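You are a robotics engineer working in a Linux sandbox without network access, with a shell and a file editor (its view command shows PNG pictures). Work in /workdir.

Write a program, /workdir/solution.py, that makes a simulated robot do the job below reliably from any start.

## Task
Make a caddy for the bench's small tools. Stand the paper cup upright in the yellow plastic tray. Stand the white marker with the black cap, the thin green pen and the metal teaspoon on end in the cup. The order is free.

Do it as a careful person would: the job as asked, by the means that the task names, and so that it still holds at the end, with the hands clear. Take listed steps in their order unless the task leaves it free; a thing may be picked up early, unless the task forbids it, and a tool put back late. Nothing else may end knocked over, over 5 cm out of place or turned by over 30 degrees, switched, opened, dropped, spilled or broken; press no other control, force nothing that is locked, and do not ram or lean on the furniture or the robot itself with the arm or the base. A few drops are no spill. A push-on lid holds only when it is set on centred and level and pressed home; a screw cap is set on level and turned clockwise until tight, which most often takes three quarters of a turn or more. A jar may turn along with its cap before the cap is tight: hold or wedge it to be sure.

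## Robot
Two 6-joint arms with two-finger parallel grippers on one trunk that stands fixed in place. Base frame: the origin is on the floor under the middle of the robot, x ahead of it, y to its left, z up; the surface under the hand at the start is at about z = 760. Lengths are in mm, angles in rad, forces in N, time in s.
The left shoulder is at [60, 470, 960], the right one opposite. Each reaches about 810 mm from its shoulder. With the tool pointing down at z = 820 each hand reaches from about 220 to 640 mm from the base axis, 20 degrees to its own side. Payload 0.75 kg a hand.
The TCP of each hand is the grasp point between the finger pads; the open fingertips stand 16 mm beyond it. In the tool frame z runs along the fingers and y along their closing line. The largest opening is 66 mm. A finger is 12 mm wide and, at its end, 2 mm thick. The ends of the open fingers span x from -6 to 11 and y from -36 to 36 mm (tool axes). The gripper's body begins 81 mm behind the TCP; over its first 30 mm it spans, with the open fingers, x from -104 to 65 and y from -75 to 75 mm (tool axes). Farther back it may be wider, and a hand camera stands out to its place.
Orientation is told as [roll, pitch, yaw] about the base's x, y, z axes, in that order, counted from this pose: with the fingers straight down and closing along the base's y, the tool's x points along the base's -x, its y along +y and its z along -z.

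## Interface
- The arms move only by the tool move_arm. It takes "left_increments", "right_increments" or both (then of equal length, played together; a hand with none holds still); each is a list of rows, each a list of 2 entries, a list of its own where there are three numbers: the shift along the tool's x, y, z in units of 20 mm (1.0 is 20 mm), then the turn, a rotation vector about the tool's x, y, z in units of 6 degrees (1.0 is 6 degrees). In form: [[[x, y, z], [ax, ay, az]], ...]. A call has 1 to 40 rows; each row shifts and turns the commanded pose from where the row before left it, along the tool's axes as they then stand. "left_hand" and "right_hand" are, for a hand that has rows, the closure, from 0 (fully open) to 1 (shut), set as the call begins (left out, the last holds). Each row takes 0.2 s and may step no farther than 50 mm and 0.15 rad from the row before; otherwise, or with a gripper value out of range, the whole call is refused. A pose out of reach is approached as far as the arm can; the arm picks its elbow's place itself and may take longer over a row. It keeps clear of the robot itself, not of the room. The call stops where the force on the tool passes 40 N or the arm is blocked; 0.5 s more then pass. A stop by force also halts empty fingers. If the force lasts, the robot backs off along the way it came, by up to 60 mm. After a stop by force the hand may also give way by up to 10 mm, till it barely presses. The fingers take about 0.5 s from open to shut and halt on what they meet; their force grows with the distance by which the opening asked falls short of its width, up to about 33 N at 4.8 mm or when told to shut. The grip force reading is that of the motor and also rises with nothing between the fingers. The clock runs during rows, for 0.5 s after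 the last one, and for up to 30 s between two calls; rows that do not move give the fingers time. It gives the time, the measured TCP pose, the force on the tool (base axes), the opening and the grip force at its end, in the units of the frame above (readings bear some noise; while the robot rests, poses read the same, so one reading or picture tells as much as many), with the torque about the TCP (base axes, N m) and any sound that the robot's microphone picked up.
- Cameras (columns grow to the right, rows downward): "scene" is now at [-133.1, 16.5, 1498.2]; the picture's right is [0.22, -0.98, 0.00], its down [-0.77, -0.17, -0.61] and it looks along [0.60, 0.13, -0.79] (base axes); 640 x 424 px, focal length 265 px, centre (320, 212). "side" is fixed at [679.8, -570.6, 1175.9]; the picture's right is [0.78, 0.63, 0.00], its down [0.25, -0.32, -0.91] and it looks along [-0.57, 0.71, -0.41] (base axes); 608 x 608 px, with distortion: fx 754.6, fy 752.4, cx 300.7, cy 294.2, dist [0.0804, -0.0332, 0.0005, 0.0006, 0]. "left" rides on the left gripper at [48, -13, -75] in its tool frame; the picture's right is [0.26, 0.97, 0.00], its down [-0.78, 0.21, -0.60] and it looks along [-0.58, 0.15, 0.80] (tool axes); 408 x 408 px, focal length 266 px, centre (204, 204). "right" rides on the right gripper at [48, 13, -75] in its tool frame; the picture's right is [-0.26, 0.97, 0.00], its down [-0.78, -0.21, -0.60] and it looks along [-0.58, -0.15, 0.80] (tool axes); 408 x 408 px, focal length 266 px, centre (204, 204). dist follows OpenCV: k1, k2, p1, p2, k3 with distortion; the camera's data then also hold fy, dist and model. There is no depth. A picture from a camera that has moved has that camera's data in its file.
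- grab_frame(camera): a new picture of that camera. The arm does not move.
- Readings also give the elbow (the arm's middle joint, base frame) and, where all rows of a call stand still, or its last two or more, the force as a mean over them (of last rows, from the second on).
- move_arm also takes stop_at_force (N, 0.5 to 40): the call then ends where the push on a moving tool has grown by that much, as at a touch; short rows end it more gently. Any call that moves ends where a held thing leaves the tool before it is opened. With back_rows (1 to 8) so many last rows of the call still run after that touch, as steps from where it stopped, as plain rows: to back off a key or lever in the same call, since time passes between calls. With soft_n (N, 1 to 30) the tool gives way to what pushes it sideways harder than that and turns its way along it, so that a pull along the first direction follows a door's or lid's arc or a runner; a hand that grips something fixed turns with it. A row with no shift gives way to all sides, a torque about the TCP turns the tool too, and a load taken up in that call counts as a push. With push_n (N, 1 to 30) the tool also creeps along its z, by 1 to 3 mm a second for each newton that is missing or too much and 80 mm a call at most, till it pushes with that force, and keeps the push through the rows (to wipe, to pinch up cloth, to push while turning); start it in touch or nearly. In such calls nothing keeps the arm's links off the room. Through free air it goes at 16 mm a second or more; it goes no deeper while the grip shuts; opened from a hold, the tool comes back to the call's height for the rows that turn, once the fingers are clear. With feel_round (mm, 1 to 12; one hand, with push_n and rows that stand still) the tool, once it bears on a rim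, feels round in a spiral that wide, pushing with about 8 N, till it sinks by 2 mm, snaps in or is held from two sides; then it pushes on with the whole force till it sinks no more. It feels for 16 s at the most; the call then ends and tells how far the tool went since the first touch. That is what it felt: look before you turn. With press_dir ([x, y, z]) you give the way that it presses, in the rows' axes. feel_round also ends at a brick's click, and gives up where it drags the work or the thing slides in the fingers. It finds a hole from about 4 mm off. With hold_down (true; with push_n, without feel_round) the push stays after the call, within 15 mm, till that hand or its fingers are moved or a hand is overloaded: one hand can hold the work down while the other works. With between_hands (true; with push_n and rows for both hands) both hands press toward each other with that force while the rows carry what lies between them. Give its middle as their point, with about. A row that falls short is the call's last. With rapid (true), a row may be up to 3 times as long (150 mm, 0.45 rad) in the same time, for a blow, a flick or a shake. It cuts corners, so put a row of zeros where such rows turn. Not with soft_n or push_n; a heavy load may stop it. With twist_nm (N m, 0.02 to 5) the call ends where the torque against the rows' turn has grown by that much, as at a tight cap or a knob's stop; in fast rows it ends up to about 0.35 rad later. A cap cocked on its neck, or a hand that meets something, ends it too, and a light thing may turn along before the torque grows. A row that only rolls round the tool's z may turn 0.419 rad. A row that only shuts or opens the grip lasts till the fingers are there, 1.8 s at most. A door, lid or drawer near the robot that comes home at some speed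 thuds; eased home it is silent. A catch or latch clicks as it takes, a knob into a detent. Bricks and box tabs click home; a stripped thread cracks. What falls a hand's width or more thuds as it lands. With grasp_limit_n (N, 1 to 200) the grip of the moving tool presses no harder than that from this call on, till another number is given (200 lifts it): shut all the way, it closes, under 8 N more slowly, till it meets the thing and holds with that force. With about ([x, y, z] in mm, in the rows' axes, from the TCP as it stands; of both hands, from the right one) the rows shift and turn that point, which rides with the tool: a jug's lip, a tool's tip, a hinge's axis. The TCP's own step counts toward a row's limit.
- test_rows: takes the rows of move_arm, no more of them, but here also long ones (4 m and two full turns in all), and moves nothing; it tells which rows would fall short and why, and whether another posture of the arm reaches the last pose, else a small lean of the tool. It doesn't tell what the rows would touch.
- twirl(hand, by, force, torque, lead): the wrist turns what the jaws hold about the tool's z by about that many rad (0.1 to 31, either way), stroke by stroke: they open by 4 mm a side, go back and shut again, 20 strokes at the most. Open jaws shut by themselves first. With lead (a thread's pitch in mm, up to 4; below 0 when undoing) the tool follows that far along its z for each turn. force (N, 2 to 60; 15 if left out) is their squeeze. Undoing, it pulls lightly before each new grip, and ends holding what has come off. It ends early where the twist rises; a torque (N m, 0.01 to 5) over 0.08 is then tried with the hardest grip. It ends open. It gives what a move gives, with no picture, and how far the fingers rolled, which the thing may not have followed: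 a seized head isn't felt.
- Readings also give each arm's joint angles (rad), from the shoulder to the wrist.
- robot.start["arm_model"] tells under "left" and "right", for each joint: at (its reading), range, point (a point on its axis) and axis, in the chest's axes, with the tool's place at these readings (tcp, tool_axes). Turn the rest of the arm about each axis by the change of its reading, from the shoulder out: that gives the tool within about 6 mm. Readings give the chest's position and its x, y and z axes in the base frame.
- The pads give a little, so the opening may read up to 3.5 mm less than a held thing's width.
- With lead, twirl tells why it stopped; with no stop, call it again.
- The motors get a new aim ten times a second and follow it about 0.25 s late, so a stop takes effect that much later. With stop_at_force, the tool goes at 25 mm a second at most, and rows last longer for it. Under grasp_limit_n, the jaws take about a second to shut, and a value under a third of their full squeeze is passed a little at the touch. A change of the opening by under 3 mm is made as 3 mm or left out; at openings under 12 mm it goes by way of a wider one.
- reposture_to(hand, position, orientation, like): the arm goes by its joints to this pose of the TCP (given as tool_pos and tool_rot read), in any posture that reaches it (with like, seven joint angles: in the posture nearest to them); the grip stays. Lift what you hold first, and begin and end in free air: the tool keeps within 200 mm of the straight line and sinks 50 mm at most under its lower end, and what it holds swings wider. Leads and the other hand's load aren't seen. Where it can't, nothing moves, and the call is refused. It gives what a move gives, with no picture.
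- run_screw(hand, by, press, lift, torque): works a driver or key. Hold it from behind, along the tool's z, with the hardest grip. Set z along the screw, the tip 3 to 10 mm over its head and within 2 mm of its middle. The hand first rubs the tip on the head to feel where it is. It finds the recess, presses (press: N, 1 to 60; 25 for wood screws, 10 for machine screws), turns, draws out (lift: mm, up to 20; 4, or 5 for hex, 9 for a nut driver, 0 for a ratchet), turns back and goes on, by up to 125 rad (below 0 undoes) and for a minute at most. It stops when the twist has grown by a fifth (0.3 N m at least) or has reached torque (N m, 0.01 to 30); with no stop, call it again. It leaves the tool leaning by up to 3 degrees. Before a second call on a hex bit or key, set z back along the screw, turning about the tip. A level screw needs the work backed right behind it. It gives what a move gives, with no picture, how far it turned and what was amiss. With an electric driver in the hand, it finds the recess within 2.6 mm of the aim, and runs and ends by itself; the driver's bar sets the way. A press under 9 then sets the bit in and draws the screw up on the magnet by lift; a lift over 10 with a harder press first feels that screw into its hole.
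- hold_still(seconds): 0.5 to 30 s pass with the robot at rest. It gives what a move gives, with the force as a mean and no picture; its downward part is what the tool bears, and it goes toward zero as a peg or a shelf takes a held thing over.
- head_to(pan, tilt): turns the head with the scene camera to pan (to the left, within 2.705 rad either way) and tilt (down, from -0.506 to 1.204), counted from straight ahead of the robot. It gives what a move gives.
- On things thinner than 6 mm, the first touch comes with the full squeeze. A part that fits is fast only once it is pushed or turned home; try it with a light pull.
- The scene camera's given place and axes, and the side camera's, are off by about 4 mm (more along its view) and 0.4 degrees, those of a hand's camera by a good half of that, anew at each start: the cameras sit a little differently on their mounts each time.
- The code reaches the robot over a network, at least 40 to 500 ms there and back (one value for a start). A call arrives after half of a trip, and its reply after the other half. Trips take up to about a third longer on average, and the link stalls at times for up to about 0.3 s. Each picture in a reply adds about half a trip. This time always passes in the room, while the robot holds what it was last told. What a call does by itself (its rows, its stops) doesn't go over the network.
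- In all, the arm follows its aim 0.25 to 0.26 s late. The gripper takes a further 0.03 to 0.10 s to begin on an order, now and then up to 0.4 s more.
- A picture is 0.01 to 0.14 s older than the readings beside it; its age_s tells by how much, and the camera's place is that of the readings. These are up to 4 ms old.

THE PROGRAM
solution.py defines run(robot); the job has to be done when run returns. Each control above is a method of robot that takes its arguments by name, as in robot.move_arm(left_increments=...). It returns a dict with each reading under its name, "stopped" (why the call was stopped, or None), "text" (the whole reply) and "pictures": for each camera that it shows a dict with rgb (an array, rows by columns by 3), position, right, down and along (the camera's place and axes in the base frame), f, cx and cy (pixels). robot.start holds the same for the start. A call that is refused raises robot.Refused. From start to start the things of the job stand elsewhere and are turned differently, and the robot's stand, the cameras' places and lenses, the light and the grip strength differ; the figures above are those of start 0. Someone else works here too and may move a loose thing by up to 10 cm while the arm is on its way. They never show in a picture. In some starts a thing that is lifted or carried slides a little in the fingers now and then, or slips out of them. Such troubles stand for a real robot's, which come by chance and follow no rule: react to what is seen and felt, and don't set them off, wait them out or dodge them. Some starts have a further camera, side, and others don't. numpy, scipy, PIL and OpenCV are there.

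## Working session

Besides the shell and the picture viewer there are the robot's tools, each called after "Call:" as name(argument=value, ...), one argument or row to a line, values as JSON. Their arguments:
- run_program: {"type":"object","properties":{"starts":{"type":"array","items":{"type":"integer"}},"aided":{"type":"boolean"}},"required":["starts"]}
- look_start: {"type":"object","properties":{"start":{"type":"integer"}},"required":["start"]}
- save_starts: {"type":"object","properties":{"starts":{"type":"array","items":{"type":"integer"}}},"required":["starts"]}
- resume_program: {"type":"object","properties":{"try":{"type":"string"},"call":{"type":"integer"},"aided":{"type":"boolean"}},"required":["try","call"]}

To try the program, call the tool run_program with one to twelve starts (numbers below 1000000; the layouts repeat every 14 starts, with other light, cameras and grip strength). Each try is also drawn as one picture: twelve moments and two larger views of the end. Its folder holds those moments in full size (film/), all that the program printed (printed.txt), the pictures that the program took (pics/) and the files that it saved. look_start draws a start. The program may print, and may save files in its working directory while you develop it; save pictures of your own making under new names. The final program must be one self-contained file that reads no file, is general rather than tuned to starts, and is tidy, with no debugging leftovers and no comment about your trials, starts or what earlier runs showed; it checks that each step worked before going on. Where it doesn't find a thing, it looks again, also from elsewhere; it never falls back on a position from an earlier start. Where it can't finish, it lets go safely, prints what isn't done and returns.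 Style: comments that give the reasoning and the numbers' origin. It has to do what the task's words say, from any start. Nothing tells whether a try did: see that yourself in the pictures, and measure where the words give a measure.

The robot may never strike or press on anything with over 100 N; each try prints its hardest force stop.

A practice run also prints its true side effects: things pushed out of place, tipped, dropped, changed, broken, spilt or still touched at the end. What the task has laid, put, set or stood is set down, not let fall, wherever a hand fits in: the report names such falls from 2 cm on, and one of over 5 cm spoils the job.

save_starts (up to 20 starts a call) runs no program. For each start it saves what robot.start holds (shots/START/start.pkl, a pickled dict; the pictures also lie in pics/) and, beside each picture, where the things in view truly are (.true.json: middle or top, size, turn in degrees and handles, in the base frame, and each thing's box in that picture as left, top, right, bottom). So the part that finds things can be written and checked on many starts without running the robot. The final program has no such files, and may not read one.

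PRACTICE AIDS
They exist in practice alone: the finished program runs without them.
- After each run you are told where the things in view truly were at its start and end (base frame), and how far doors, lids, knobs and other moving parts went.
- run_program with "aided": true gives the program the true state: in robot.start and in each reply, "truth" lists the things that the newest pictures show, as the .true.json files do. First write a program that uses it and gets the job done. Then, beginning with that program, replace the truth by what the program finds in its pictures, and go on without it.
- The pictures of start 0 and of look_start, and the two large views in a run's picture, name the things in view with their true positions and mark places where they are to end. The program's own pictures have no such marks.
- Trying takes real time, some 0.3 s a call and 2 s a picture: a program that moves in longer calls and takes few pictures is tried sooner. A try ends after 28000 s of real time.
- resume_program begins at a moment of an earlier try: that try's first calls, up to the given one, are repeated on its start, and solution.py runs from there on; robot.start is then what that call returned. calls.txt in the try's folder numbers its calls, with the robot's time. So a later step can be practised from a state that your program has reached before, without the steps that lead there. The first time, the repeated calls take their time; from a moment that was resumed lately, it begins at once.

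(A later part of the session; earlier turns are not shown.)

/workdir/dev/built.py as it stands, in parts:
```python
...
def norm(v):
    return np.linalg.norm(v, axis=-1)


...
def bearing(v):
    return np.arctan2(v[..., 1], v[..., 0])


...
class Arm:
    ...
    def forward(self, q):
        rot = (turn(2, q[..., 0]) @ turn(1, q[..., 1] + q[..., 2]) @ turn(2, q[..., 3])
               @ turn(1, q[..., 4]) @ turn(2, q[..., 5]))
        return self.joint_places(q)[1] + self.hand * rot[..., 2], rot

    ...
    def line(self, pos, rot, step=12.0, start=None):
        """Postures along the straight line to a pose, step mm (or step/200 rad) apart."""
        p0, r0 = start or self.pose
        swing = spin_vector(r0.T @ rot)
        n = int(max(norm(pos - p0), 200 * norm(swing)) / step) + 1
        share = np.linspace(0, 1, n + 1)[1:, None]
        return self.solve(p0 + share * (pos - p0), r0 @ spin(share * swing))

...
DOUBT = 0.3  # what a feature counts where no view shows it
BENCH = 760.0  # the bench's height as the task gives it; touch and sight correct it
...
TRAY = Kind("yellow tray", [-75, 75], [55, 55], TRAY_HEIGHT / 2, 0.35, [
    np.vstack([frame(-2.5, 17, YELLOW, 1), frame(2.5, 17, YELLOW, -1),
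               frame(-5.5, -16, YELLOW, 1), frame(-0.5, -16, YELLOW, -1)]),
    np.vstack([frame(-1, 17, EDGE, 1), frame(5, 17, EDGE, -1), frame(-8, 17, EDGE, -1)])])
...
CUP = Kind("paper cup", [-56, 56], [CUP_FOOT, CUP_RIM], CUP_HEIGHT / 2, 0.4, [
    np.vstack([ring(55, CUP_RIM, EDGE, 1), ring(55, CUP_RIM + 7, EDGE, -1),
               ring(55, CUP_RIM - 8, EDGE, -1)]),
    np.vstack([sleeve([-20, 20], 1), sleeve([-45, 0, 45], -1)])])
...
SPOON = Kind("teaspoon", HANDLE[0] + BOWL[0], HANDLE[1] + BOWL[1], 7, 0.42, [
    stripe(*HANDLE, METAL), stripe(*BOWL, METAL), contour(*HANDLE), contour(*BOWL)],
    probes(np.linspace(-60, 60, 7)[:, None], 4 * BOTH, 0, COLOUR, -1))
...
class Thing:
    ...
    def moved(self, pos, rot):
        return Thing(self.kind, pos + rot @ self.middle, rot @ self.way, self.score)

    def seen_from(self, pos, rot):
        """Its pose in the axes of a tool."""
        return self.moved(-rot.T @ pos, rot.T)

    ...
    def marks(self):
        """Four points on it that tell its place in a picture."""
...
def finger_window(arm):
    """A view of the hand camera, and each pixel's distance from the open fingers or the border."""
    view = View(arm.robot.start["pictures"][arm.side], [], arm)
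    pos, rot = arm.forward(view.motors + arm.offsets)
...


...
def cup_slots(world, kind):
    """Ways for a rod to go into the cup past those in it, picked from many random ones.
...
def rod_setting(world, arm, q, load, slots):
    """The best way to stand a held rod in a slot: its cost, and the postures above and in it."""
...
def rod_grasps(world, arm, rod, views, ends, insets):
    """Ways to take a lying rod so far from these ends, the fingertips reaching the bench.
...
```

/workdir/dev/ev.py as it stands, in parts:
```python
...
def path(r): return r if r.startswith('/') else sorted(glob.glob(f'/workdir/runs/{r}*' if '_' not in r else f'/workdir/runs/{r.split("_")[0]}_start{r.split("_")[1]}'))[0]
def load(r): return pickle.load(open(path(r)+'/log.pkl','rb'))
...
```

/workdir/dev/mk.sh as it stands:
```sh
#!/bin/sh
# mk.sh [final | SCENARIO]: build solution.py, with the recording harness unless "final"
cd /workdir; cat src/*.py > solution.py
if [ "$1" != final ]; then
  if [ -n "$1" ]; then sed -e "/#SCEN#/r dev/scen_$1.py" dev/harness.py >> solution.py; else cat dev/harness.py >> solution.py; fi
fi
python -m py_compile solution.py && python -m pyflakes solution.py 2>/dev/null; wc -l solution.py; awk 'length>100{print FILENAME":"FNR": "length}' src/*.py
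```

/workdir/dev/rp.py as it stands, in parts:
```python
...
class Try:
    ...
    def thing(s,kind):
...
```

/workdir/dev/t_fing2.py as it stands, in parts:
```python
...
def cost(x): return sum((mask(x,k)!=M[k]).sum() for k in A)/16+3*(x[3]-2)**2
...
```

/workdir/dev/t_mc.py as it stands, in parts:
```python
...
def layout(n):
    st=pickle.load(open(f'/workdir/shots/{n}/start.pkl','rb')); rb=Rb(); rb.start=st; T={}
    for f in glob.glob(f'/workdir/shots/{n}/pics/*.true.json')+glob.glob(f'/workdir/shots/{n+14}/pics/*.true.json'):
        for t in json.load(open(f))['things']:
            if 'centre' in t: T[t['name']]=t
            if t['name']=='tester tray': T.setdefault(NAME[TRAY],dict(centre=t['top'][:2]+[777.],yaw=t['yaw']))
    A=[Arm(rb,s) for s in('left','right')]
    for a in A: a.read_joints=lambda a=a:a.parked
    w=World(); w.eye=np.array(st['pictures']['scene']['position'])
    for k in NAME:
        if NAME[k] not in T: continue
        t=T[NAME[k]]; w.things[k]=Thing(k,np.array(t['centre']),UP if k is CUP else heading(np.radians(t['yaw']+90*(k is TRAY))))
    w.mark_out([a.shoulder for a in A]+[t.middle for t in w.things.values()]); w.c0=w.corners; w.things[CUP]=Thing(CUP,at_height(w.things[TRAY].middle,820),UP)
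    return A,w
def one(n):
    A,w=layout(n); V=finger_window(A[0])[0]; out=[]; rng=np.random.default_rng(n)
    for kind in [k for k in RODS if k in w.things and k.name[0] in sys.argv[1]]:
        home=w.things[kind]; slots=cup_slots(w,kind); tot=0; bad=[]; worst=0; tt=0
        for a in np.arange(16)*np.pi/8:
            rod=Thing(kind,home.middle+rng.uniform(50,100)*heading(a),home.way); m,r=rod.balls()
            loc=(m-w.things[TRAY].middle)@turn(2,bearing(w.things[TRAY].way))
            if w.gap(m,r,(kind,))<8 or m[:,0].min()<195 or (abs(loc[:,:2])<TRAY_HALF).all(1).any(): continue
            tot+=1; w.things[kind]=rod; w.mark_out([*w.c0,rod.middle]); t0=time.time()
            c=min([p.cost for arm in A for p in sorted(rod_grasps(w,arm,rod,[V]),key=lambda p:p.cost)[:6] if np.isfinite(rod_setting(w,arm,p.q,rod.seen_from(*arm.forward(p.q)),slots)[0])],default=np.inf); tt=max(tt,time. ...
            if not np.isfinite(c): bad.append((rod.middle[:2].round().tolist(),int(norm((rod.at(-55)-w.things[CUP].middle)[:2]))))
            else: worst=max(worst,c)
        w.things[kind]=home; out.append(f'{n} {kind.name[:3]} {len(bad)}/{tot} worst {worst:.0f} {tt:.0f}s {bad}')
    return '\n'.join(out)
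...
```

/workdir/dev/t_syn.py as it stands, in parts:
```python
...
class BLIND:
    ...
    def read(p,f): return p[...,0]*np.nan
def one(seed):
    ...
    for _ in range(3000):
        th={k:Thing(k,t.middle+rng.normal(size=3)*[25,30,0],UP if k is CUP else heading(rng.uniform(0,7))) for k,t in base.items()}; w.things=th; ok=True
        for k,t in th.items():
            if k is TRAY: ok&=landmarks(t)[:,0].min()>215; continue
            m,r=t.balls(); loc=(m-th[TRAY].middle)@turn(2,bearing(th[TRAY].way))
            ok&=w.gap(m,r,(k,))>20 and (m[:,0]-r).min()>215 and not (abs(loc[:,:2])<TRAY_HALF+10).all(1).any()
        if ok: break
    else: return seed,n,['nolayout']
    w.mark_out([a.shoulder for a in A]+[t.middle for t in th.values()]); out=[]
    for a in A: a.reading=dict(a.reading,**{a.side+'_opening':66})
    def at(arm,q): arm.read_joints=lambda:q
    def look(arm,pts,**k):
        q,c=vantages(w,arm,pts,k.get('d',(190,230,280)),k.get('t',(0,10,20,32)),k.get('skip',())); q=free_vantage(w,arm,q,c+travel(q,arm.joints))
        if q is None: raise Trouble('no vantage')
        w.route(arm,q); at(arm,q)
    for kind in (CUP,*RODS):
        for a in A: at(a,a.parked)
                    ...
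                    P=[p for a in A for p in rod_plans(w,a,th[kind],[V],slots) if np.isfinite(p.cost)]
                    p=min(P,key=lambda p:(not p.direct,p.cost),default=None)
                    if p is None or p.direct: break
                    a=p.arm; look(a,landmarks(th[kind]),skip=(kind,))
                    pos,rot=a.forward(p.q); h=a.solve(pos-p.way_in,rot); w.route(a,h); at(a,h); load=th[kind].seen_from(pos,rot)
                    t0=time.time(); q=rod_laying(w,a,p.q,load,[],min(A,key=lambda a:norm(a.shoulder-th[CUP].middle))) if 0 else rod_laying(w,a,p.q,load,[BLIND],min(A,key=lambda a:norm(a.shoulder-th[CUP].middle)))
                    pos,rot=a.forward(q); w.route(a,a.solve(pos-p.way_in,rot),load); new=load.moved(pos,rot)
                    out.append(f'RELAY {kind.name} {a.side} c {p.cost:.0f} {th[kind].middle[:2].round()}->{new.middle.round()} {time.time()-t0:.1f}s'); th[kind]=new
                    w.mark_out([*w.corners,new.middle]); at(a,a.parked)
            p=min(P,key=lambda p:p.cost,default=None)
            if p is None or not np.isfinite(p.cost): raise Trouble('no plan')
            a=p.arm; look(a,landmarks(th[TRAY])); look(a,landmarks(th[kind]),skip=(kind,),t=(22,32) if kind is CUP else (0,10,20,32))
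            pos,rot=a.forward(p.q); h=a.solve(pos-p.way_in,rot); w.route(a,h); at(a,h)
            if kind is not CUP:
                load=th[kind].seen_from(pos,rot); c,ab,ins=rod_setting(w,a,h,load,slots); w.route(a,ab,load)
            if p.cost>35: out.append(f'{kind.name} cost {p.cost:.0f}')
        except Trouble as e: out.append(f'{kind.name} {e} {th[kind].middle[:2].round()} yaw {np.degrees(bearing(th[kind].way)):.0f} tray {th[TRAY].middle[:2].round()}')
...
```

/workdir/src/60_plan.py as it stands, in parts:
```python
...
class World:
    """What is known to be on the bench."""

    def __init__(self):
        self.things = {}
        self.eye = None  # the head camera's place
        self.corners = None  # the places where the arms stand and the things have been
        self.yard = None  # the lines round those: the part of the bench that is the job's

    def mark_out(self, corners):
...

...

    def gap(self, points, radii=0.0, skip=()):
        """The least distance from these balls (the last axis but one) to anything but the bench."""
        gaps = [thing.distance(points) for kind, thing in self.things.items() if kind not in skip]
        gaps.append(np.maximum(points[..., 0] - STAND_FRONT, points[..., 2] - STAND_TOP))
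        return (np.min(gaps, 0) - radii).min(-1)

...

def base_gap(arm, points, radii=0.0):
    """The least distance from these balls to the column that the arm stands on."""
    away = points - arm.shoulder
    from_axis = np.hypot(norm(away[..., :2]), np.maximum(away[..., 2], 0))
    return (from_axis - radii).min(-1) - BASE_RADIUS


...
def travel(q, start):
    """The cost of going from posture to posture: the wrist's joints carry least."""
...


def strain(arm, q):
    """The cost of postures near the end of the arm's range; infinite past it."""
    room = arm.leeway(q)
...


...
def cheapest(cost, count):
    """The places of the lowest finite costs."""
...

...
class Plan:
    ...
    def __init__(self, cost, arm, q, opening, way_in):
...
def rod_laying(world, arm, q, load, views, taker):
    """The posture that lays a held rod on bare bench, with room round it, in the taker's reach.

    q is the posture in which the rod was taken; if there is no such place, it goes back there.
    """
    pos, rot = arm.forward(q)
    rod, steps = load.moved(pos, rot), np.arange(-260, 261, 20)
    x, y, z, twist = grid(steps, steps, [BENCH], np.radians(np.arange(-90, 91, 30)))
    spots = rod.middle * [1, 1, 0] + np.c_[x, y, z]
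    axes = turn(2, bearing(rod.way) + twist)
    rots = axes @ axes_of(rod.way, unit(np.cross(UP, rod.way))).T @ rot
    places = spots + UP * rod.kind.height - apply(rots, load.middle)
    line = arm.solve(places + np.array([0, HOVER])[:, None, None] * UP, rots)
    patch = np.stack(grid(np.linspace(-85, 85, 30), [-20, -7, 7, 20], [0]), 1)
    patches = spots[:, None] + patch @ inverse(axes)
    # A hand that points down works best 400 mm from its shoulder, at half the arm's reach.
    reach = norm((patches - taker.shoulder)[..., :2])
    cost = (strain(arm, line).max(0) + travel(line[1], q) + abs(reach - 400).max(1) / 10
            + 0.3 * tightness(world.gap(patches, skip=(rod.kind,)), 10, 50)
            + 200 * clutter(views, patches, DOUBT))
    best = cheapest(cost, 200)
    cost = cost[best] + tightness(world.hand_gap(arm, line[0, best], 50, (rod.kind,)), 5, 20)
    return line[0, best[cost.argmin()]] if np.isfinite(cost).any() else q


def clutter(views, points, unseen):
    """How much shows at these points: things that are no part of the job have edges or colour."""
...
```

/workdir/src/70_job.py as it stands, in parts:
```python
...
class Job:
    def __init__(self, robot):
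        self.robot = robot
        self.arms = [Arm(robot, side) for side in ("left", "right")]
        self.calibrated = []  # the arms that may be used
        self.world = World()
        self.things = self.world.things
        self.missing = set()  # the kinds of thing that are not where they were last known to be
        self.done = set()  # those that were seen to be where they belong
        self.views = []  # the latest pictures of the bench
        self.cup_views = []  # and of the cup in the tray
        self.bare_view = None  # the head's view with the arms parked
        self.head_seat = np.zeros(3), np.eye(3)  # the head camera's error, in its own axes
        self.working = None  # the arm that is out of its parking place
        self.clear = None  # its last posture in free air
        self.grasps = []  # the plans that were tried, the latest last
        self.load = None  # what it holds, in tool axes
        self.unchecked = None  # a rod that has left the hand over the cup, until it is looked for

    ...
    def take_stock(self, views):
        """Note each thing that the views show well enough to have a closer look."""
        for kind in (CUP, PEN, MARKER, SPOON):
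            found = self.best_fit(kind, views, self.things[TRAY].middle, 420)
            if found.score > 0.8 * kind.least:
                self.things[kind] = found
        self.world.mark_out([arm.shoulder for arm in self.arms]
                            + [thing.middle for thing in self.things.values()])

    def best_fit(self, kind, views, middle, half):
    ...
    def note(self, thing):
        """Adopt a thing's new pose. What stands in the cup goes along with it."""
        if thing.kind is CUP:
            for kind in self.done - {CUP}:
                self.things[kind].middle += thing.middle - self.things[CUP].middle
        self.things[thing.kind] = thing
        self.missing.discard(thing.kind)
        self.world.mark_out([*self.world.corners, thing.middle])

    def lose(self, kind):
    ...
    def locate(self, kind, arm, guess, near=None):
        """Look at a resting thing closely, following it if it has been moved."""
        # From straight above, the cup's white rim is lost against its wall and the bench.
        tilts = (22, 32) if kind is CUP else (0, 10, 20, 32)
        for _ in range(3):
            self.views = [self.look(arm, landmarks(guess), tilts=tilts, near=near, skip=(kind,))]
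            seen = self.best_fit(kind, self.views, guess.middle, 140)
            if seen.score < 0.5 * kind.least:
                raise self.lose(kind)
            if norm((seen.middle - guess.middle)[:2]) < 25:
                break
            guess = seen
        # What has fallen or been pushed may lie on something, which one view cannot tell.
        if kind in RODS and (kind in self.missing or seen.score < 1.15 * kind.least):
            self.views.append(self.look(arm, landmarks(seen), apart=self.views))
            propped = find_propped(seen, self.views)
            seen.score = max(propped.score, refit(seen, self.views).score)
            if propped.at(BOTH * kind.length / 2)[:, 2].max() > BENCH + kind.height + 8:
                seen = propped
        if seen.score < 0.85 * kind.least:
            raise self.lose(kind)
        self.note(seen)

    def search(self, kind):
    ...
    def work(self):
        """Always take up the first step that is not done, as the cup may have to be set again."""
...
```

View /workdir/runs/028_start66/film.png

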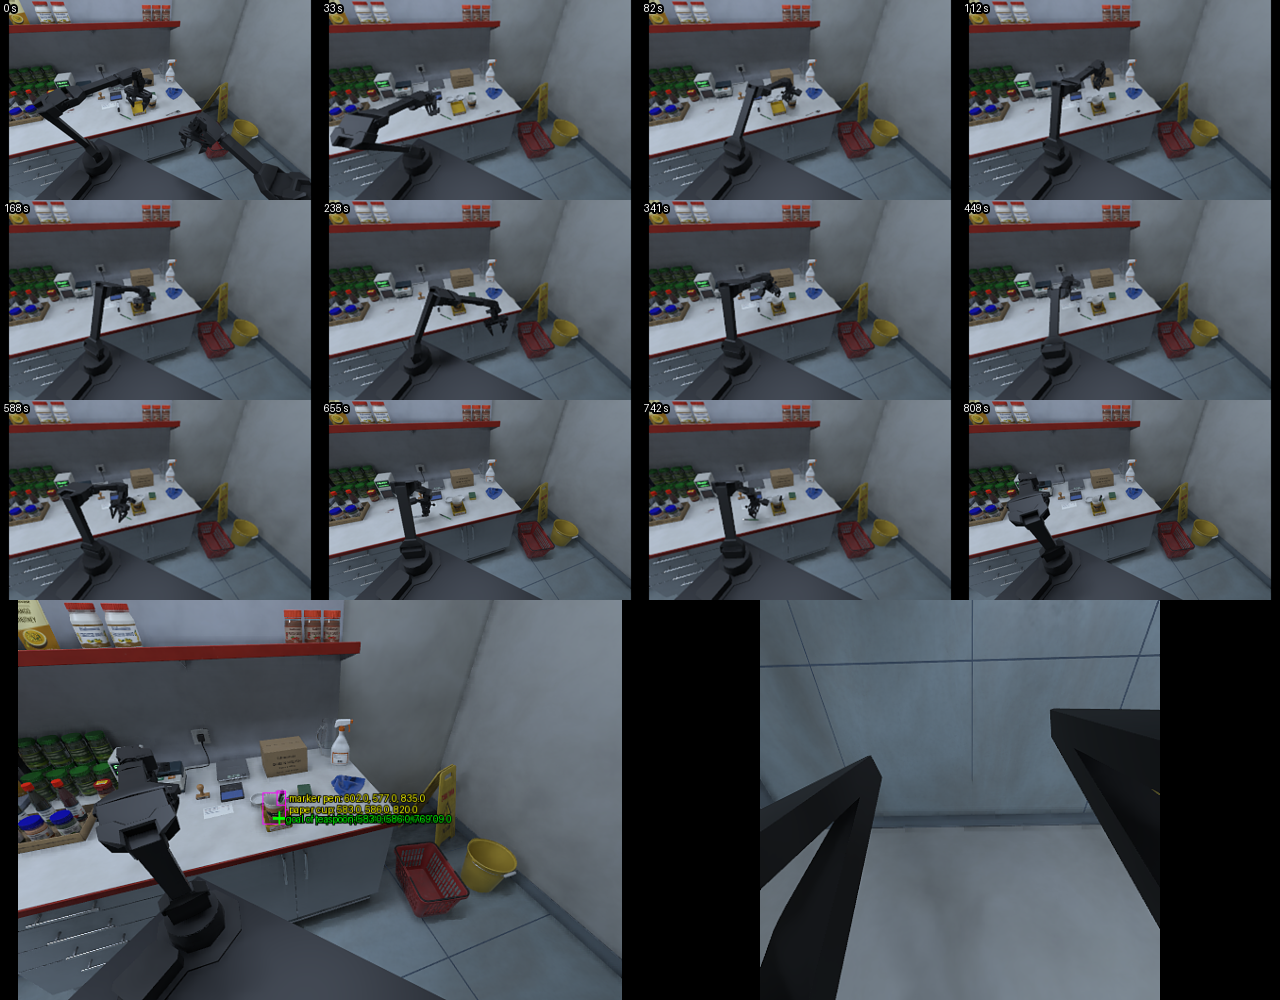

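```bash
cd /workdir/dev; sed -n 1,60p ev.py; python - <<'EOF'
import ev, numpy as np
D=ev.load('028_start66'); n=0
for e in D['ev']:
    n=e.get('n',n)
    if e['type'] in('out','trouble') and e['tag'].split()[0] in('locate','search','plan','relay') and 'teaspoon' in e['tag']+ 'teaspoon'*(e['tag'].startswith('relay')):
        m,w,s=e['state']['things']['teaspoon']; print(n,e['type'],e['tag'],e.get('msg',''),m.round(),w.round(2),round(s,2))
EOF
```

```text
"""ev.py RUN [from] [to]: timeline of a recorded try"""
import sys,pickle,glob,numpy as np
np.set_printoptions(precision=0,suppress=True,linewidth=200)
TN={'yellow tray':'tray for opened packs','paper cup':'paper cup','marker':'marker pen','pen':'pen','teaspoon':'teaspoon'}
def path(r): return r if r.startswith('/') else sorted(glob.glob(f'/workdir/runs/{r}*' if '_' not in r else f'/workdir/runs/{r.split("_")[0]}_start{r.split("_")[1]}'))[0]
def load(r): return pickle.load(open(path(r)+'/log.pkl','rb'))
def I(v): return '('+','.join(str(int(round(x))) for x in v)+')'
if __name__=='__main__':
    D=load(sys.argv[1]); lo=int(sys.argv[2]) if len(sys.argv)>2 else 0; hi=int(sys.argv[3]) if len(sys.argv)>3 else 9999
    last={}; est={}; n=0
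    for e in D['ev']:
        if e['type']=='play': continue
        n=e.get('n',n); show=lo<=n<=hi
        if 'n' in e:
            ch=[]
            for k,t in e['truth'].items():
                v=np.r_[t['centre'],t['tilt']]
                if k not in last or abs(v-last[k]).max()>1.5:
                    if k in last: ch.append(f"{k[:6]}->{I(t['centre'])} y{t['yaw']:.0f} t{t['tilt']}")
                    last[k]=v
            if not show: continue
            if e['type']=='grab_frame':
                if ch or '-p' in sys.argv: print(n,'PIC',e['args']['camera'],*ch)
                continue
            s='left' if 'left_increments' in e['args'] or e['args'].get('hand')=='left' else 'right'; r=e['r']
            if '-v' in sys.argv or ch or e['text'] or s+'_hand' in e['args']: print(n,s[0],f"t{r['t']:.0f}",I(r[s+'_tool_pos']),f"op {r[s+'_opening']} F{r[s+'_finger_force']}",*ch,[l for l in (e['text'] or '').split('\n') if 'sound' in l or 'stop' in l] or '')
        else:
            ch=[]
            for k,(m,w,sc) in e['state']['things'].items():
                if k not in est or abs(est[k]-m).max()>0.01:
                    est[k]=m; ch.append(f"{k[:6]} {I(m)} e{I(m-last[TN[k]][:3]) if TN[k] in last else ''} t{np.degrees(np.arcsin(min(1,abs(w[2])))):.0f} s{sc:.2f};")
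            if not show: continue
            if e['type']=='trouble': print('   TROUBLE',e['tag'],e['msg'],*ch)
            elif e['type']=='in':
                if e['tag'].split()[0] in('stand_rod','move_cup') or ch: print('  >>',e['tag'],*ch)
            elif ch or e['ret'] is not None: print('  <<',e['tag'],*ch,f"cost {e['ret']['cost']:.1f} {e['ret']['arm']} op {e['ret']['opening']}" if isinstance(e['ret'],dict) else f"{I(e['ret'][0])} s{e['ret'][2]:.2f}" if isinstance(e['ret'],tuple) and len(e['ret'])==3 else e['ret'] if e['ret'] is not None else '')Traceback (most recent call last):
  File "<stdin>", line 2, in <module>
  File "/workdir/dev/ev.py", line 6, in load
    def load(r): return pickle.load(open(path(r)+'/log.pkl','rb'))
                                         ~~~~^^^
  File "/workdir/dev/ev.py", line 5, in path
    def path(r): return r if r.startswith('/') else sorted(glob.glob(f'/workdir/runs/{r}*' if '_' not in r else f'/workdir/runs/{r.split("_")[0]}_start{r.split("_")[1]}'))[0]
                                                    ~~~~~~~~~~~~~~~~~~~~~~~~~~~~~~~~~~~~~~~~~~~~~~~~~~~~~~~~~~~~~~~~~~~~~~~~~~~~~~~~~~~~~~~~~~~~~~~~~~~~~~~~~~~~~~~~~~~~~~~^^^
IndexError: list index out of range
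```

```bash
cd /workdir/dev; python - <<'EOF'
import ev, numpy as np
np.set_printoptions(precision=2)
D=ev.load('028_66'); n=0; lastpic=0
for e in D['ev']:
    n=e.get('n',n)
    if e['type'] in('out','trouble') and (e['tag'].split()[0] in('locate','search','plan') and 'teaspoon' in e['tag']):
        m,w,s=e['state']['things']['teaspoon']; print(n,e['type'],e['tag'],e.get('msg','')[:30],m.round(),w.round(2),round(s,2))
EOF
```

```text
47 out plan teaspoon  [674. 293. 767.] [ 0.75 -0.66  0.  ] 0.65
49 out locate teaspoon left  [673. 295. 767.] [ 0.75 -0.66  0.  ] 0.67
49 out plan teaspoon  [673. 295. 767.] [ 0.75 -0.66  0.  ] 0.67
66 out plan teaspoon  [414. 274. 771.] [-0.66 -0.75 -0.  ] 0.67
75 trouble locate teaspoon left the teaspoon is not where it w [414. 274. 771.] [-0.66 -0.75 -0.  ] 0.67
80 trouble locate teaspoon left the left hand cannot look at [ [414. 274. 771.] [-0.66 -0.75 -0.  ] 0.67
84 trouble locate teaspoon left the teaspoon is not where it w [414. 274. 771.] [-0.66 -0.75 -0.  ] 0.67
94 trouble locate teaspoon left the teaspoon is not where it w [414. 274. 771.] [-0.66 -0.75 -0.  ] 0.67
104 trouble locate teaspoon left the teaspoon is not where it w [414. 274. 771.] [-0.66 -0.75 -0.  ] 0.67
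118 trouble locate teaspoon left the teaspoon is not where it w [414. 274. 771.] [-0.66 -0.75 -0.  ] 0.67
124 trouble locate teaspoon left the teaspoon is not where it w [414. 274. 771.] [-0.66 -0.75 -0.  ] 0.67
130 trouble locate teaspoon left the teaspoon is not where it w [414. 274. 771.] [-0.66 -0.75 -0.  ] 0.67
138 trouble locate teaspoon left the teaspoon is not where it w [414. 274. 771.] [-0.66 -0.75 -0.  ] 0.67
146 trouble locate teaspoon left the teaspoon is not where it w [414. 274. 771.] [-0.66 -0.75 -0.  ] 0.67
158 trouble locate teaspoon left the teaspoon is not where it w [414. 274. 771.] [-0.66 -0.75 -0.  ] 0.67
168 trouble locate teaspoon left the teaspoon is not where it w [414. 274. 771.] [-0.66 -0.75 -0.  ] 0.67
172 trouble locate teaspoon left the teaspoon is not where it w [414. 274. 771.] [-0.66 -0.75 -0.  ] 0.67
176 trouble locate teaspoon left the left hand cannot look at [ [414. 274. 771.] [-0.66 -0.75 -0.  ] 0.67
180 trouble locate teaspoon left the teaspoon is not where it w [414. 274. 771.] [-0.66 -0.75 -0.  ] 0.67
192 out locate teaspoon left  [733. 980. 767.] [-0.61  0.79  0.  ] 0.4
192 out search teaspoon  [733. 980. 767.] [-0.61  0.79  0.  ] 0.4
192 trouble plan teaspoon there is no way to take the te [733. 980. 767.] [-0.61  0.79  0.  ] 0.4
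202 out locate teaspoon left  [728. 975. 776.] [-0.51  0.83 -0.23] 0.38
202 out search teaspoon  [728. 975. 776.] [-0.51  0.83 -0.23] 0.38
202 trouble plan teaspoon there is no way to take the te [728. 975. 776.] [-0.51  0.83 -0.23] 0.38
212 out locate teaspoon left  [728. 974. 778.] [-0.52  0.83 -0.2 ] 0.36
212 out search teaspoon  [728. 974. 778.] [-0.52  0.83 -0.2 ] 0.36
212 trouble plan teaspoon there is no way to take the te [728. 974. 778.] [-0.52  0.83 -0.2 ] 0.36
222 trouble locate teaspoon left the teaspoon is not where it w [728. 974. 778.] [-0.52  0.83 -0.2 ] 0.36
230 trouble locate teaspoon left the teaspoon is not where it w [728. 974. 778.] [-0.52  0.83 -0.2 ] 0.36
236 out locate teaspoon left  [726. 973. 780.] [-0.46  0.84 -0.29] 0.37
236 out search teaspoon  [726. 973. 780.] [-0.46  0.84 -0.29] 0.37
236 trouble plan teaspoon there is no way to take the te [726. 973. 780.] [-0.46  0.84 -0.29] 0.37
246 trouble locate teaspoon left the teaspoon is not where it w [726. 973. 780.] [-0.46  0.84 -0.29] 0.37
248 trouble locate teaspoon left the left hand cannot look at [ [726. 973. 780.] [-0.46  0.84 -0.29] 0.37
254 trouble locate teaspoon left the teaspoon is not where it w [726. 973. 780.] [-0.46  0.84 -0.29] 0.37
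262 trouble locate teaspoon left the teaspoon is not where it w [726. 973. 780.] [-0.46  0.84 -0.29] 0.37
268 trouble locate teaspoon left the teaspoon is not where it w [726. 973. 780.] [-0.46  0.84 -0.29] 0.37
284 trouble locate teaspoon left the teaspoon is not where it w [726. 973. 780.] [-0.46  0.84 -0.29] 0.37
290 trouble search teaspoon the teaspoon cannot be found [726. 973. 780.] [-0.46  0.84 -0.29] 0.37
```

```bash
cd /workdir; python - <<'EOF'
p='src/60_plan.py'; s=open(p).read()
a=s.index('    def __init__(self):\n        self.things = {}'); b=s.index('    def gap(self')
s=s[:a]+'''    def __init__(self, arms):
        self.things = {}
        self.eye = None  # the head camera's place
        self.shoulders = [arm.shoulder for arm in arms]
        self.haunts = []  # where the things have been seen to rest: the bench spans those places

    def roof(self, points):
        """How high unknown things may stand at the points.

        Low ones (dishes, a sponge) may be anywhere; tall ones stand back from the work.
        """
        outside = beyond(points, self.shoulders + self.haunts)
        return BENCH + np.clip(1.5 * (outside - 130), 0, 300) + 35

'''+s[b:]
s=s.replace('''def base_gap(arm''','''def beyond(points, corners):
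    """How far the points lie outside the outline of these corners, as seen from above."""
    lines = ConvexHull(np.array(corners)[:, :2]).equations
    return (points[..., :2] @ lines[:, :2].T + lines[:, 2]).max(-1)


def base_gap(arm''')
s=s.replace('''            + 200 * clutter(views, patches, DOUBT))
    best = cheapest(cost, 200)
''','''            + 200 * clutter(views, patches, DOUBT))
    cost[beyond(spots, world.haunts) > 1] = np.inf  # the floor past the bench looks bare, too
    best = cheapest(cost, 200)
''')
open(p,'w').write(s)
p='src/70_job.py'; s=open(p).read()
s=s.replace("self.world = World()","self.world = World(self.arms)")
s=s.replace('''        self.world.mark_out([arm.shoulder for arm in self.arms]
                            + [thing.middle for thing in self.things.values()])
''','''        self.world.haunts = [*self.things[TRAY].marks(),
                             *(thing.middle for thing in self.things.values())]
''')
s=s.replace('''        self.world.mark_out([*self.world.corners, thing.middle])
''','')
s=s.replace('''        if seen.score < 0.85 * kind.least:
            raise self.lose(kind)
        self.note(seen)
''','''        # Away from where the things have been, a weak fit is more likely to be something else.
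        if seen.score < kind.least * (0.85 if beyond(seen.middle, self.world.haunts) < 200 else 1.1):
            raise self.lose(kind)
        self.note(seen)
        self.world.haunts.append(seen.middle.copy())
''')
open(p,'w').write(s)
for p in('dev/t_mc.py','dev/t_syn.py'):
    s=open(p).read()
    s=s.replace("w=World()","w=World(A)").replace("w.mark_out([a.shoulder for a in A]+[t.middle for t in w.things.values()]); w.c0=w.corners;","w.haunts=[*w.things[TRAY].marks()]+[t.middle for t in w.things.values()]; w.c0=list(w.haunts);")
    s=s.replace("w.mark_out([*w.c0,rod.middle])","w.haunts=[*w.c0,rod.middle]").replace("w.mark_out([a.shoulder for a in A]+[t.middle for t in th.values()])","w.haunts=[*th[TRAY].marks()]+[t.middle for t in th.values()]").replace("w.mark_out([*w.corners,new.middle]); ","")
    open(p,'w').write(s)
EOF
sh dev/mk.sh; cd dev; python - <<'EOF'
from viz import *
import time
c=list(np.random.rand(20,3)); p=np.random.rand(4,40,3); t=time.time()
for _ in range(1000): beyond(p,c)
print((time.time()-t),'ms each')
EOF
OMP_NUM_THREADS=1 timeout 500 python t_syn.py 10,66,136,164,76,113,118,184
```

```text
1965 solution.py
src/70_job.py:192: 101
0.04705238342285156 ms each
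10 10 ['RELAY teaspoon left c 4 [646. 245.]->[606. 365. 767.] 0.3s']
66 10 ['RELAY teaspoon left c 7 [702. 290.]->[642. 390. 767.] 0.3s', 'RELAY teaspoon left c 4 [642. 390.]->[642. 390. 767.] 0.3s', 'RELAY teaspoon left c 4 [642. 390.]->[642. 390. 767.] 0.3s']
136 10 ['RELAY teaspoon left c 7 [694. 321.]->[654. 361. 767.] 0.3s', 'RELAY teaspoon left c 8 [654. 361.]->[454. 601. 767.] 0.3s']
164 10 ['RELAY teaspoon left c 5 [671. 324.]->[491. 564. 767.] 0.3s']
76 6 ['RELAY teaspoon right c 3 [ 329. -158.]->[349.  22. 767.] 0.3s']
113 1 ['RELAY teaspoon right c 4 [254. -81.]->[294.  59. 767.] 0.3s']
```

```bash
cd /workdir; python - <<'EOF'
p='src/60_plan.py'; s=open(p).read()
s=s.replace('''    # A hand that points down works best 400 mm from its shoulder, at half the arm's reach.
    reach = norm((patches - taker.shoulder)[..., :2])
    cost = (strain(arm, line).max(0) + travel(line[1], q) + abs(reach - 400).max(1) / 10
''','''    # Any rod may be taken by its tail, and best 400 mm from the shoulder: half the arm's reach.
    reach = norm((patches[:, 0] - taker.shoulder)[:, :2])
    cost = (strain(arm, line).max(0) + travel(line[1], q) + abs(reach - 400) / 10
''')
s=s.replace("np.radians(np.arange(-90, 91, 30)))\n    spots","np.radians(np.arange(-150, 151, 30)))\n    spots")
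open(p,'w').write(s)
p='src/70_job.py'; s=open(p).read()
s=s.replace('''        if seen.score < kind.least * (0.85 if beyond(seen.middle, self.world.haunts) < 200 else 1.1):
''','''        far = beyond(seen.middle, self.world.haunts) > 200
        if seen.score < (1.1 if far else 0.85) * kind.least:
''')
open(p,'w').write(s)
EOF
sh dev/mk.sh; cd dev; OMP_NUM_THREADS=1 timeout 200 python t_syn.py 10,66,136,164,76,113,118,184; OMP_NUM_THREADS=1 timeout 350 python t_syn.py 200 290
```

```text
1966 solution.py
10 10 ['RELAY teaspoon left c 4 [646. 245.]->[606. 345. 767.] 0.4s']
66 10 ['RELAY teaspoon left c 7 [702. 290.]->[642. 390. 767.] 0.4s', 'RELAY teaspoon left c 4 [642. 390.]->[642. 390. 767.] 0.3s', 'RELAY teaspoon left c 4 [642. 390.]->[642. 390. 767.] 0.4s']
136 10 ['RELAY teaspoon left c 7 [694. 321.]->[654. 361. 767.] 0.3s', 'RELAY teaspoon left c 8 [654. 361.]->[454. 601. 767.] 0.4s']
164 10 ['RELAY teaspoon left c 5 [671. 324.]->[471. 584. 767.] 0.4s']
76 6 ['RELAY teaspoon right c 3 [ 329. -158.]->[349. -18. 767.] 0.4s']
113 1 ['RELAY teaspoon right c 4 [254. -81.]->[294.  -1. 767.] 0.3s']
206 10 ['RELAY teaspoon left c 4 [636. 306.]->[596. 386. 767.] 0.4s']
220 10 ['RELAY teaspoon left c 36 [681. 276.]->[641. 376. 767.] 0.4s', 'teaspoon cost 43']
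221 11 ['teaspoon cost 47']
234 10 ['RELAY teaspoon left c 6 [693. 306.]->[613. 426. 767.] 0.4s', 'RELAY teaspoon left c 3 [613. 426.]->[613. 426. 767.] 0.3s', 'RELAY teaspoon left c 3 [613. 426.]->[613. 426. 767.] 0.3s']
262 10 ['RELAY teaspoon left c 41 [665. 283.]->[605. 383. 767.] 0.4s']
276 10 ['RELAY teaspoon left c 42 [673. 281.]->[553. 461. 767.] 0.4s']
279 13 ['RELAY teaspoon right c 3 [308. -79.]->[ 428. -199.  767.] 0.4s']
```

```bash
cd /workdir/dev; cat > /tmp/dbg.py <<'EOF'
import sys; sys.path.insert(0,'/workdir/dev')
import t_syn, numpy as np
from t_syn import *
_rl=t_syn.rod_laying
def rl(w,a,q,load,v,taker):
    out=_rl(w,a,q,load,v,taker); new=load.moved(*a.forward(out)); old=w.things[SPOON]; w.things[SPOON]=new
    V=finger_window(a)[0]; G=rod_grasps(w,taker,new,[V],[-1],[16]); slots=cup_slots(w,SPOON)
    print('cup',w.things[CUP].middle.round(),'rod',new.middle.round(),'yaw',np.degrees(bearing(new.way)).round(),'tail',new.at(-54).round(),'grasps',len(G),sorted(round(p.cost) for p in G)[:5],'set',[round(min(rod_setting(w,taker,p.q,new.seen_from(*taker.forward(p.q)),slots)[0],999)) for p in G][:20])
    w.things[SPOON]=old; return out
t_syn.rod_laying=rl
for s in (66,234,136): print(one(s))
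EOF
OMP_NUM_THREADS=1 timeout 300 python /tmp/dbg.py
```

```text
cup [601. 571. 820.] rod [642. 390. 767.] yaw -142.0 tail [684. 424. 767.] grasps 0 [] set []
cup [601. 571. 820.] rod [642. 390. 767.] yaw -142.0 tail [684. 424. 767.] grasps 0 [] set []
cup [601. 571. 820.] rod [642. 390. 767.] yaw -142.0 tail [684. 424. 767.] grasps 0 [] set []
(66, 10, ['RELAY teaspoon left c 7 [702. 290.]->[642. 390. 767.] 0.6s', 'RELAY teaspoon left c 4 [642. 390.]->[642. 390. 767.] 0.5s', 'RELAY teaspoon left c 4 [642. 390.]->[642. 390. 767.] 0.6s'])
cup [616. 569. 820.] rod [613. 426. 767.] yaw -155.0 tail [663. 449. 767.] grasps 0 [] set []
cup [616. 569. 820.] rod [613. 426. 767.] yaw -155.0 tail [663. 449. 767.] grasps 0 [] set []
cup [616. 569. 820.] rod [613. 426. 767.] yaw -155.0 tail [663. 449. 767.] grasps 0 [] set []
(234, 10, ['RELAY teaspoon left c 6 [693. 306.]->[613. 426. 767.] 0.6s', 'RELAY teaspoon left c 3 [613. 426.]->[613. 426. 767.] 0.6s', 'RELAY teaspoon left c 3 [613. 426.]->[613. 426. 767.] 0.5s'])
cup [559. 532. 820.] rod [654. 361. 767.] yaw -125.0 tail [685. 405. 767.] grasps 0 [] set []
cup [559. 532. 820.] rod [454. 601. 767.] yaw -125.0 tail [485. 645. 767.] grasps 12 [5, 5, 6, 6, 6] set [11, 9, 8, 7, 11, 9, 8, 7, 7, 6, 7, 6]
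(136, 10, ['RELAY teaspoon left c 7 [694. 321.]->[654. 361. 767.] 0.6s', 'RELAY teaspoon left c 8 [654. 361.]->[454. 601. 767.] 0.7s'])
```

```bash
cd /workdir; sed -i 's|travel(line\[1\], q) + abs(reach - 400) / 10|travel(line[1], q) + ((reach - 400) / 30) ** 2|; s|np.arange(-260, 261, 20)|np.arange(-320, 321, 20)|' src/60_plan.py; sh dev/mk.sh; cd dev;  OMP_NUM_THREADS=1 timeout 400 python t_syn.py 10,66,136,164,76,113,118,206,220,234,262,276,279
```

```text
1966 solution.py
10 10 ['RELAY teaspoon left c 4 [646. 245.]->[606. 365. 767.] 0.7s']
66 10 ['RELAY teaspoon left c 7 [702. 290.]->[642. 390. 767.] 0.7s', 'RELAY teaspoon left c 8 [642. 390.]->[502. 690. 767.] 0.5s']
136 10 ['RELAY teaspoon left c 7 [694. 321.]->[454. 601. 767.] 0.6s']
164 10 ['RELAY teaspoon left c 5 [671. 324.]->[491. 624. 767.] 0.5s']
76 6 ['RELAY teaspoon right c 3 [ 329. -158.]->[349.   2. 767.] 0.7s']
113 1 ['RELAY teaspoon right c 4 [254. -81.]->[294.  -1. 767.] 0.6s']
206 10 ['RELAY teaspoon left c 4 [636. 306.]->[576. 406. 767.] 0.6s']
220 10 ['RELAY teaspoon left c 36 [681. 276.]->[621. 356. 767.] 0.6s']
234 10 ['RELAY teaspoon left c 6 [693. 306.]->[613. 426. 767.] 0.6s', 'RELAY teaspoon left c 3 [613. 426.]->[633. 406. 767.] 0.6s']
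262 10 ['RELAY teaspoon left c 41 [665. 283.]->[605. 403. 767.] 0.5s']
276 10 ['RELAY teaspoon left c 42 [673. 281.]->[573. 421. 767.] 0.7s']
279 13 ['RELAY teaspoon right c 3 [308. -79.]->[ 408. -199.  767.] 0.7s']
```

```bash
cd /workdir; sh dev/mk.sh d; rm -rf /tmp/src_v029; cp -r src /tmp/src_v029
```

```text
1977 solution.py
```

Call:
run_program(
  starts=[66,67,69],
  aided=true,
)

```text
start 66: the program ran to its end; ended at 553 s after 250 calls; force stops 0; side effects: none; picture: runs/029_start66/film.png
truly, at the start (base frame, mm): paper cup middle [665.0, 493.0, 816.0], turned -125.0 degrees; tester tray top [587.0, 587.0, 764.0], turned -45.0 degrees; marker pen middle [529.0, 759.0, 769.0], turned -135.0 degrees; paper cup top [665.0, 493.0, 765.0], turned -125.0 degrees; pen middle [460.0, 627.0, 765.0], turned 85.0 degrees; teaspoon middle [675.0, 295.0, 767.0], turned -42.0 degrees; tray for opened packs middle [587.0, 587.0, 777.0], turned -45.0 degrees
truly, at the end (base frame, mm): paper cup middle [588.0, 583.0, 820.0], turned -38.0 degrees; tester tray top [587.0, 587.0, 764.0], turned -45.0 degrees; marker pen middle [599.0, 588.0, 832.0], turned 176.0 degrees; paper cup top [588.0, 583.0, 769.0], turned -38.0 degrees; pen middle [584.0, 557.0, 837.0], turned -58.0 degrees; teaspoon middle [599.0, 565.0, 835.0], turned 117.0 degrees
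truly, parts that move: relish carton front flap turns from 0 (shut) to 150 (open) degrees: -0 at the start, -0 to -0 on the way, -0 at the end; right stock cupboard door turns from 0 (shut) to 108 (open) degrees: 0 at the start, 0 to 0 on the way, 0 at the end; left stock cupboard door turns from 0 (shut) to 108 (open) degrees: 0 at the start, 0 to 0 on the way, 0 at the end; check scale tare button slides from 0 (shut) to 2 (open) mm: -0 at the start, -0 to -0 on the way, -0 at the end
the teaspoon has been moved
the teaspoon is not where it was expected
relay teaspoon left [723. 362. 767.] [622. 423. 769.]
relay marker left [524. 762. 769.] [586. 444. 772.]
relay pen left [453. 628. 765.] [575. 448. 768.]
cpu 36

start 67: the program ran to its end; ended at 592 s after 243 calls; force stops 0; side effects: none; picture: runs/029_start67/film.png
truly, at the start (base frame, mm): paper cup middle [386.0, 60.0, 816.0], turned -98.0 degrees; tester tray top [375.0, 213.0, 764.0], turned -179.0 degrees; marker pen middle [422.0, 395.0, 769.0], turned -96.0 degrees; paper cup top [386.0, 60.0, 765.0], turned -98.0 degrees; pen middle [361.0, 504.0, 765.0], turned 95.0 degrees; teaspoon middle [287.0, -32.0, 767.0], turned -83.0 degrees; tray for opened packs middle [375.0, 213.0, 777.0], turned -179.0 degrees; sponge middle [520.0, 80.0, 776.0]; tasting dish middle [520.0, 200.0, 775.0], turned -90.0 degrees; microfibre cloth middle [529.0, -149.0, 773.0], its own corners [[539.0, -80.0, 763.0], [608.0, -176.0, 774.0], [535.0, -263.0, 778.0], [415.0, -102.0, 763.0]], 56% lying open; tasting dish middle [520.0, 300.0, 775.0], turned -90.0 degrees; stock card middle [520.0, 490.0, 760.0], turned -87.0 degrees
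truly, at the end (base frame, mm): paper cup middle [374.0, 215.0, 820.0], turned -5.0 degrees; marker pen middle [373.0, 210.0, 835.0], turned 111.0 degrees; pen middle [398.0, 227.0, 838.0], turned -158.0 degrees; teaspoon middle [373.0, 195.0, 835.0], turned 115.0 degrees
truly, parts that move: clear key slides from 0 (shut) to 3 (open) mm: -0 at the start, -0 to -0 on the way, -0 at the end; print key slides from 0 (shut) to 3 (open) mm: -0 at the start, -0 to -0 on the way, -0 at the end; relish carton front flap turns from 0 (shut) to 150 (open) degrees: -0 at the start, -0 to -0 on the way, -0 at the end; relish carton back flap turns from 0 (shut) to 150 (open) degrees: -0 at the start, -0 to -0 on the way, -0 at the end; spray bottle trigger turns from 0 (shut) to 20 (open) degrees: -0 at the start, -0 to -0 on the way, -0 at the end; right stock cupboard door turns from 0 (shut) to 108 (open) degrees: 0 at the start, 0 to 0 on the way, 0 at the end; check scale tare button slides from 0 (shut) to 2 (open) mm: -0 at the start, -0 to -0 on the way, -0 at the end; left stock cupboard door turns from 0 (shut) to 108 (open) degrees: 0 at the start, 0 to 0 on the way, 0 at the end
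relay teaspoon left [290. -33. 767.] [311.   8. 770.]
relay marker left [424. 397. 769.] [364. 376. 773.]
relay pen left [357. 505. 765.] [357. 365. 767.]
cpu 41

start 69: the program ran to its end; ended at 525 s after 247 calls; force stops 0; side effects: none; picture: runs/029_start69/film.png
truly, at the start (base frame, mm): paper cup middle [441.0, -196.0, 816.0], turned 34.0 degrees; tester tray top [430.0, 0.0, 764.0], turned -90.0 degrees; marker pen middle [498.0, 182.0, 769.0], turned 90.0 degrees; paper cup top [441.0, -196.0, 765.0], turned 34.0 degrees; pen middle [312.0, 232.0, 765.0], turned 27.0 degrees; teaspoon middle [304.0, -67.0, 767.0], turned 81.0 degrees; tray for opened packs middle [430.0, 0.0, 777.0], turned -90.0 degrees; sponge middle [570.0, -170.0, 776.0]; tasting dish middle [570.0, -50.0, 775.0], turned -90.0 degrees; tasting dish middle [570.0, 50.0, 775.0], turned -90.0 degrees; microfibre cloth middle [579.0, -399.0, 773.0], its own corners [[589.0, -330.0, 763.0], [658.0, -426.0, 774.0], [585.0, -513.0, 778.0], [465.0, -352.0, 763.0]], 56% lying open
truly, at the end (base frame, mm): paper cup middle [427.0, -2.0, 820.0], turned 53.0 degrees; tester tray top [430.0, 0.0, 764.0], turned -90.0 degrees; marker pen middle [442.0, 3.0, 833.0], turned -109.0 degrees; paper cup top [427.0, -2.0, 769.0], turned 53.0 degrees; pen middle [419.0, -29.0, 838.0], turned -88.0 degrees; teaspoon middle [414.0, 8.0, 834.0], turned -26.0 degrees
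truly, parts that move: relish carton front flap turns from 0 (shut) to 150 (open) degrees: -0 at the start, -0 to -0 on the way, -0 at the end; relish carton left flap turns from 0 (shut) to 150 (open) degrees: -0 at the start, -0 to -0 on the way, -0 at the end; clear key slides from 0 (shut) to 3 (open) mm: -0 at the start, -0 to -0 on the way, -0 at the end; print key slides from 0 (shut) to 3 (open) mm: -0 at the start, -0 to -0 on the way, -0 at the end; power switch slides from 0 (shut) to 10 (open) mm: 10 at the start, 10 to 10 on the way, 10 at the end; check scale tare button slides from 0 (shut) to 2 (open) mm: -0 at the start, -0 to -0 on the way, -0 at the end; right stock cupboard door turns from 0 (shut) to 108 (open) degrees: 0 at the start, 0 to 0 on the way, 0 at the end; left stock cupboard door turns from 0 (shut) to 108 (open) degrees: 0 at the start, 0 to 0 on the way, 0 at the end
relay teaspoon right [302. -72. 767.] [ 382. -149.  771.]
relay marker left [498. 171. 769.] [316. 107. 774.]
relay pen left [312. 226. 765.] [312. 106. 768.]
cpu 43
```

```bash
cd /workdir/dev; cat t_slips.py | head -30; timeout 500 python t_slips.py '0[12]*' 2>&1 | tail -45
```

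```text
from rp import *
K={k.name:k for k in NAME}
for f in sorted(glob.glob('/workdir/runs/'+sys.argv[1])):
    try: t=Try(f)
    except Exception: continue
    load=None
    for i,e in enumerate(t.ev):
        if 'state' in e: load=e['state'].get('load')
        if e['type']=='move_arm' and e['r']['stopped'] and 'left the tool' in e['r']['stopped'] and load:
            k=K[load[0]]; s='left' if 'left_increments' in e['args'] else 'right'
            t.upto(e['n']-1); a=t.true(k); t.upto(e['n']+8); b=t.true(k); tr=t.true(TRAY)
            print(f[14:].ljust(12),k.name[:3],e['r']['stopped'][11:17],'of',e['args'][s+'_increments'],'tcp z',e['r'][s+'_tool_pos'][2],'from',a.middle,'to',b.middle,'moved',norm((a.middle-b.middle)[:2]).round(),'gap to tray',tr.distance(b.balls()[0]).min().round(),'was',tr.distance(a.balls()[0]*[1,1,0]+[0,0,767]).min().round())
013_start10  tea row 6  of 23 tcp z 917.9 from [673. 295. 819.] to [634. 357. 767.] moved 73.0 gap to tray 75.0 was 146.0
013_start5   mar row 8  of 8 tcp z 831.8 from [451. 326. 769.] to [443. 328. 769.] moved 8.0 gap to tray 87.0 was 89.0
013_start8   pen row 6  of 8 tcp z 816.2 from [414. 318. 765.] to [412. 319. 765.] moved 2.0 gap to tray 28.0 was 25.0
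013_start9   pen row 8  of 8 tcp z 833.3 from [334. 478. 765.] to [351. 481. 764.] moved 17.0 gap to tray 131.0 was 123.0
014_start11  tea row 8  of 8 tcp z 832.3 from [259. -94. 767.] to [267. -85. 767.] moved 12.0 gap to tray 156.0 was 164.0
014_start11  pen row 8  of 8 tcp z 831.9 from [358. 504. 765.] to [364. 499. 764.] moved 8.0 gap to tray 144.0 was 150.0
022_start36  tea row 8  of 8 tcp z 832.8 from [310.  46. 767.] to [300.  43. 767.] moved 10.0 gap to tray 55.0 was 55.0
023_start1   pen row 8  of 8 tcp z 838.7 from [352. 403. 766.] to [352. 392. 766.] moved 11.0 gap to tray 46.0 was 53.0
025_start11  tea row 3  of 8 tcp z 798.7 from [273. -37. 768.] to [265. -41. 767.] moved 9.0 gap to tray 113.0 was 109.0
025_start9   mar row 5  of 31 tcp z 916.8 from [397. 414. 826.] to [453. 421. 770.] moved 56.0 gap to tray 127.0 was 101.0
026_start42  mar row 6  of 8 tcp z 821.2 from [370. 139. 769.] to [366. 137. 769.] moved 4.0 gap to tray 28.0 was 32.0
026_start46  mar row 8  of 8 tcp z 830.6 from [414. 191. 769.] to [405. 227. 769.] moved 37.0 gap to tray 70.0 was 32.0
026_start47  mar row 8  of 8 tcp z 834.7 from [452. 327. 769.] to [433. 328. 769.] moved 19.0 gap to tray 87.0 was 92.0
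027_start51  pen row 12 of 32 tcp z 930.8 from [338. 478. 821.] to [456. 385. 766.] moved 150.0 gap to tray 85.0 was 124.0
027_start54  pen row 8  of 8 tcp z 829.2 from [345. 191. 765.] to [347. 197. 766.] moved 6.0 gap to tray 31.0 was 25.0
028_start62  mar row 5  of 8 tcp z 815.5 from [475. 495. 769.] to [480. 495. 769.] moved 5.0 gap to tray 177.0 was 177.0
028_start62  pen row 6  of 8 tcp z 825.7 from [463. 405. 765.] to [461. 402. 765.] moved 4.0 gap to tray 86.0 was 90.0
```

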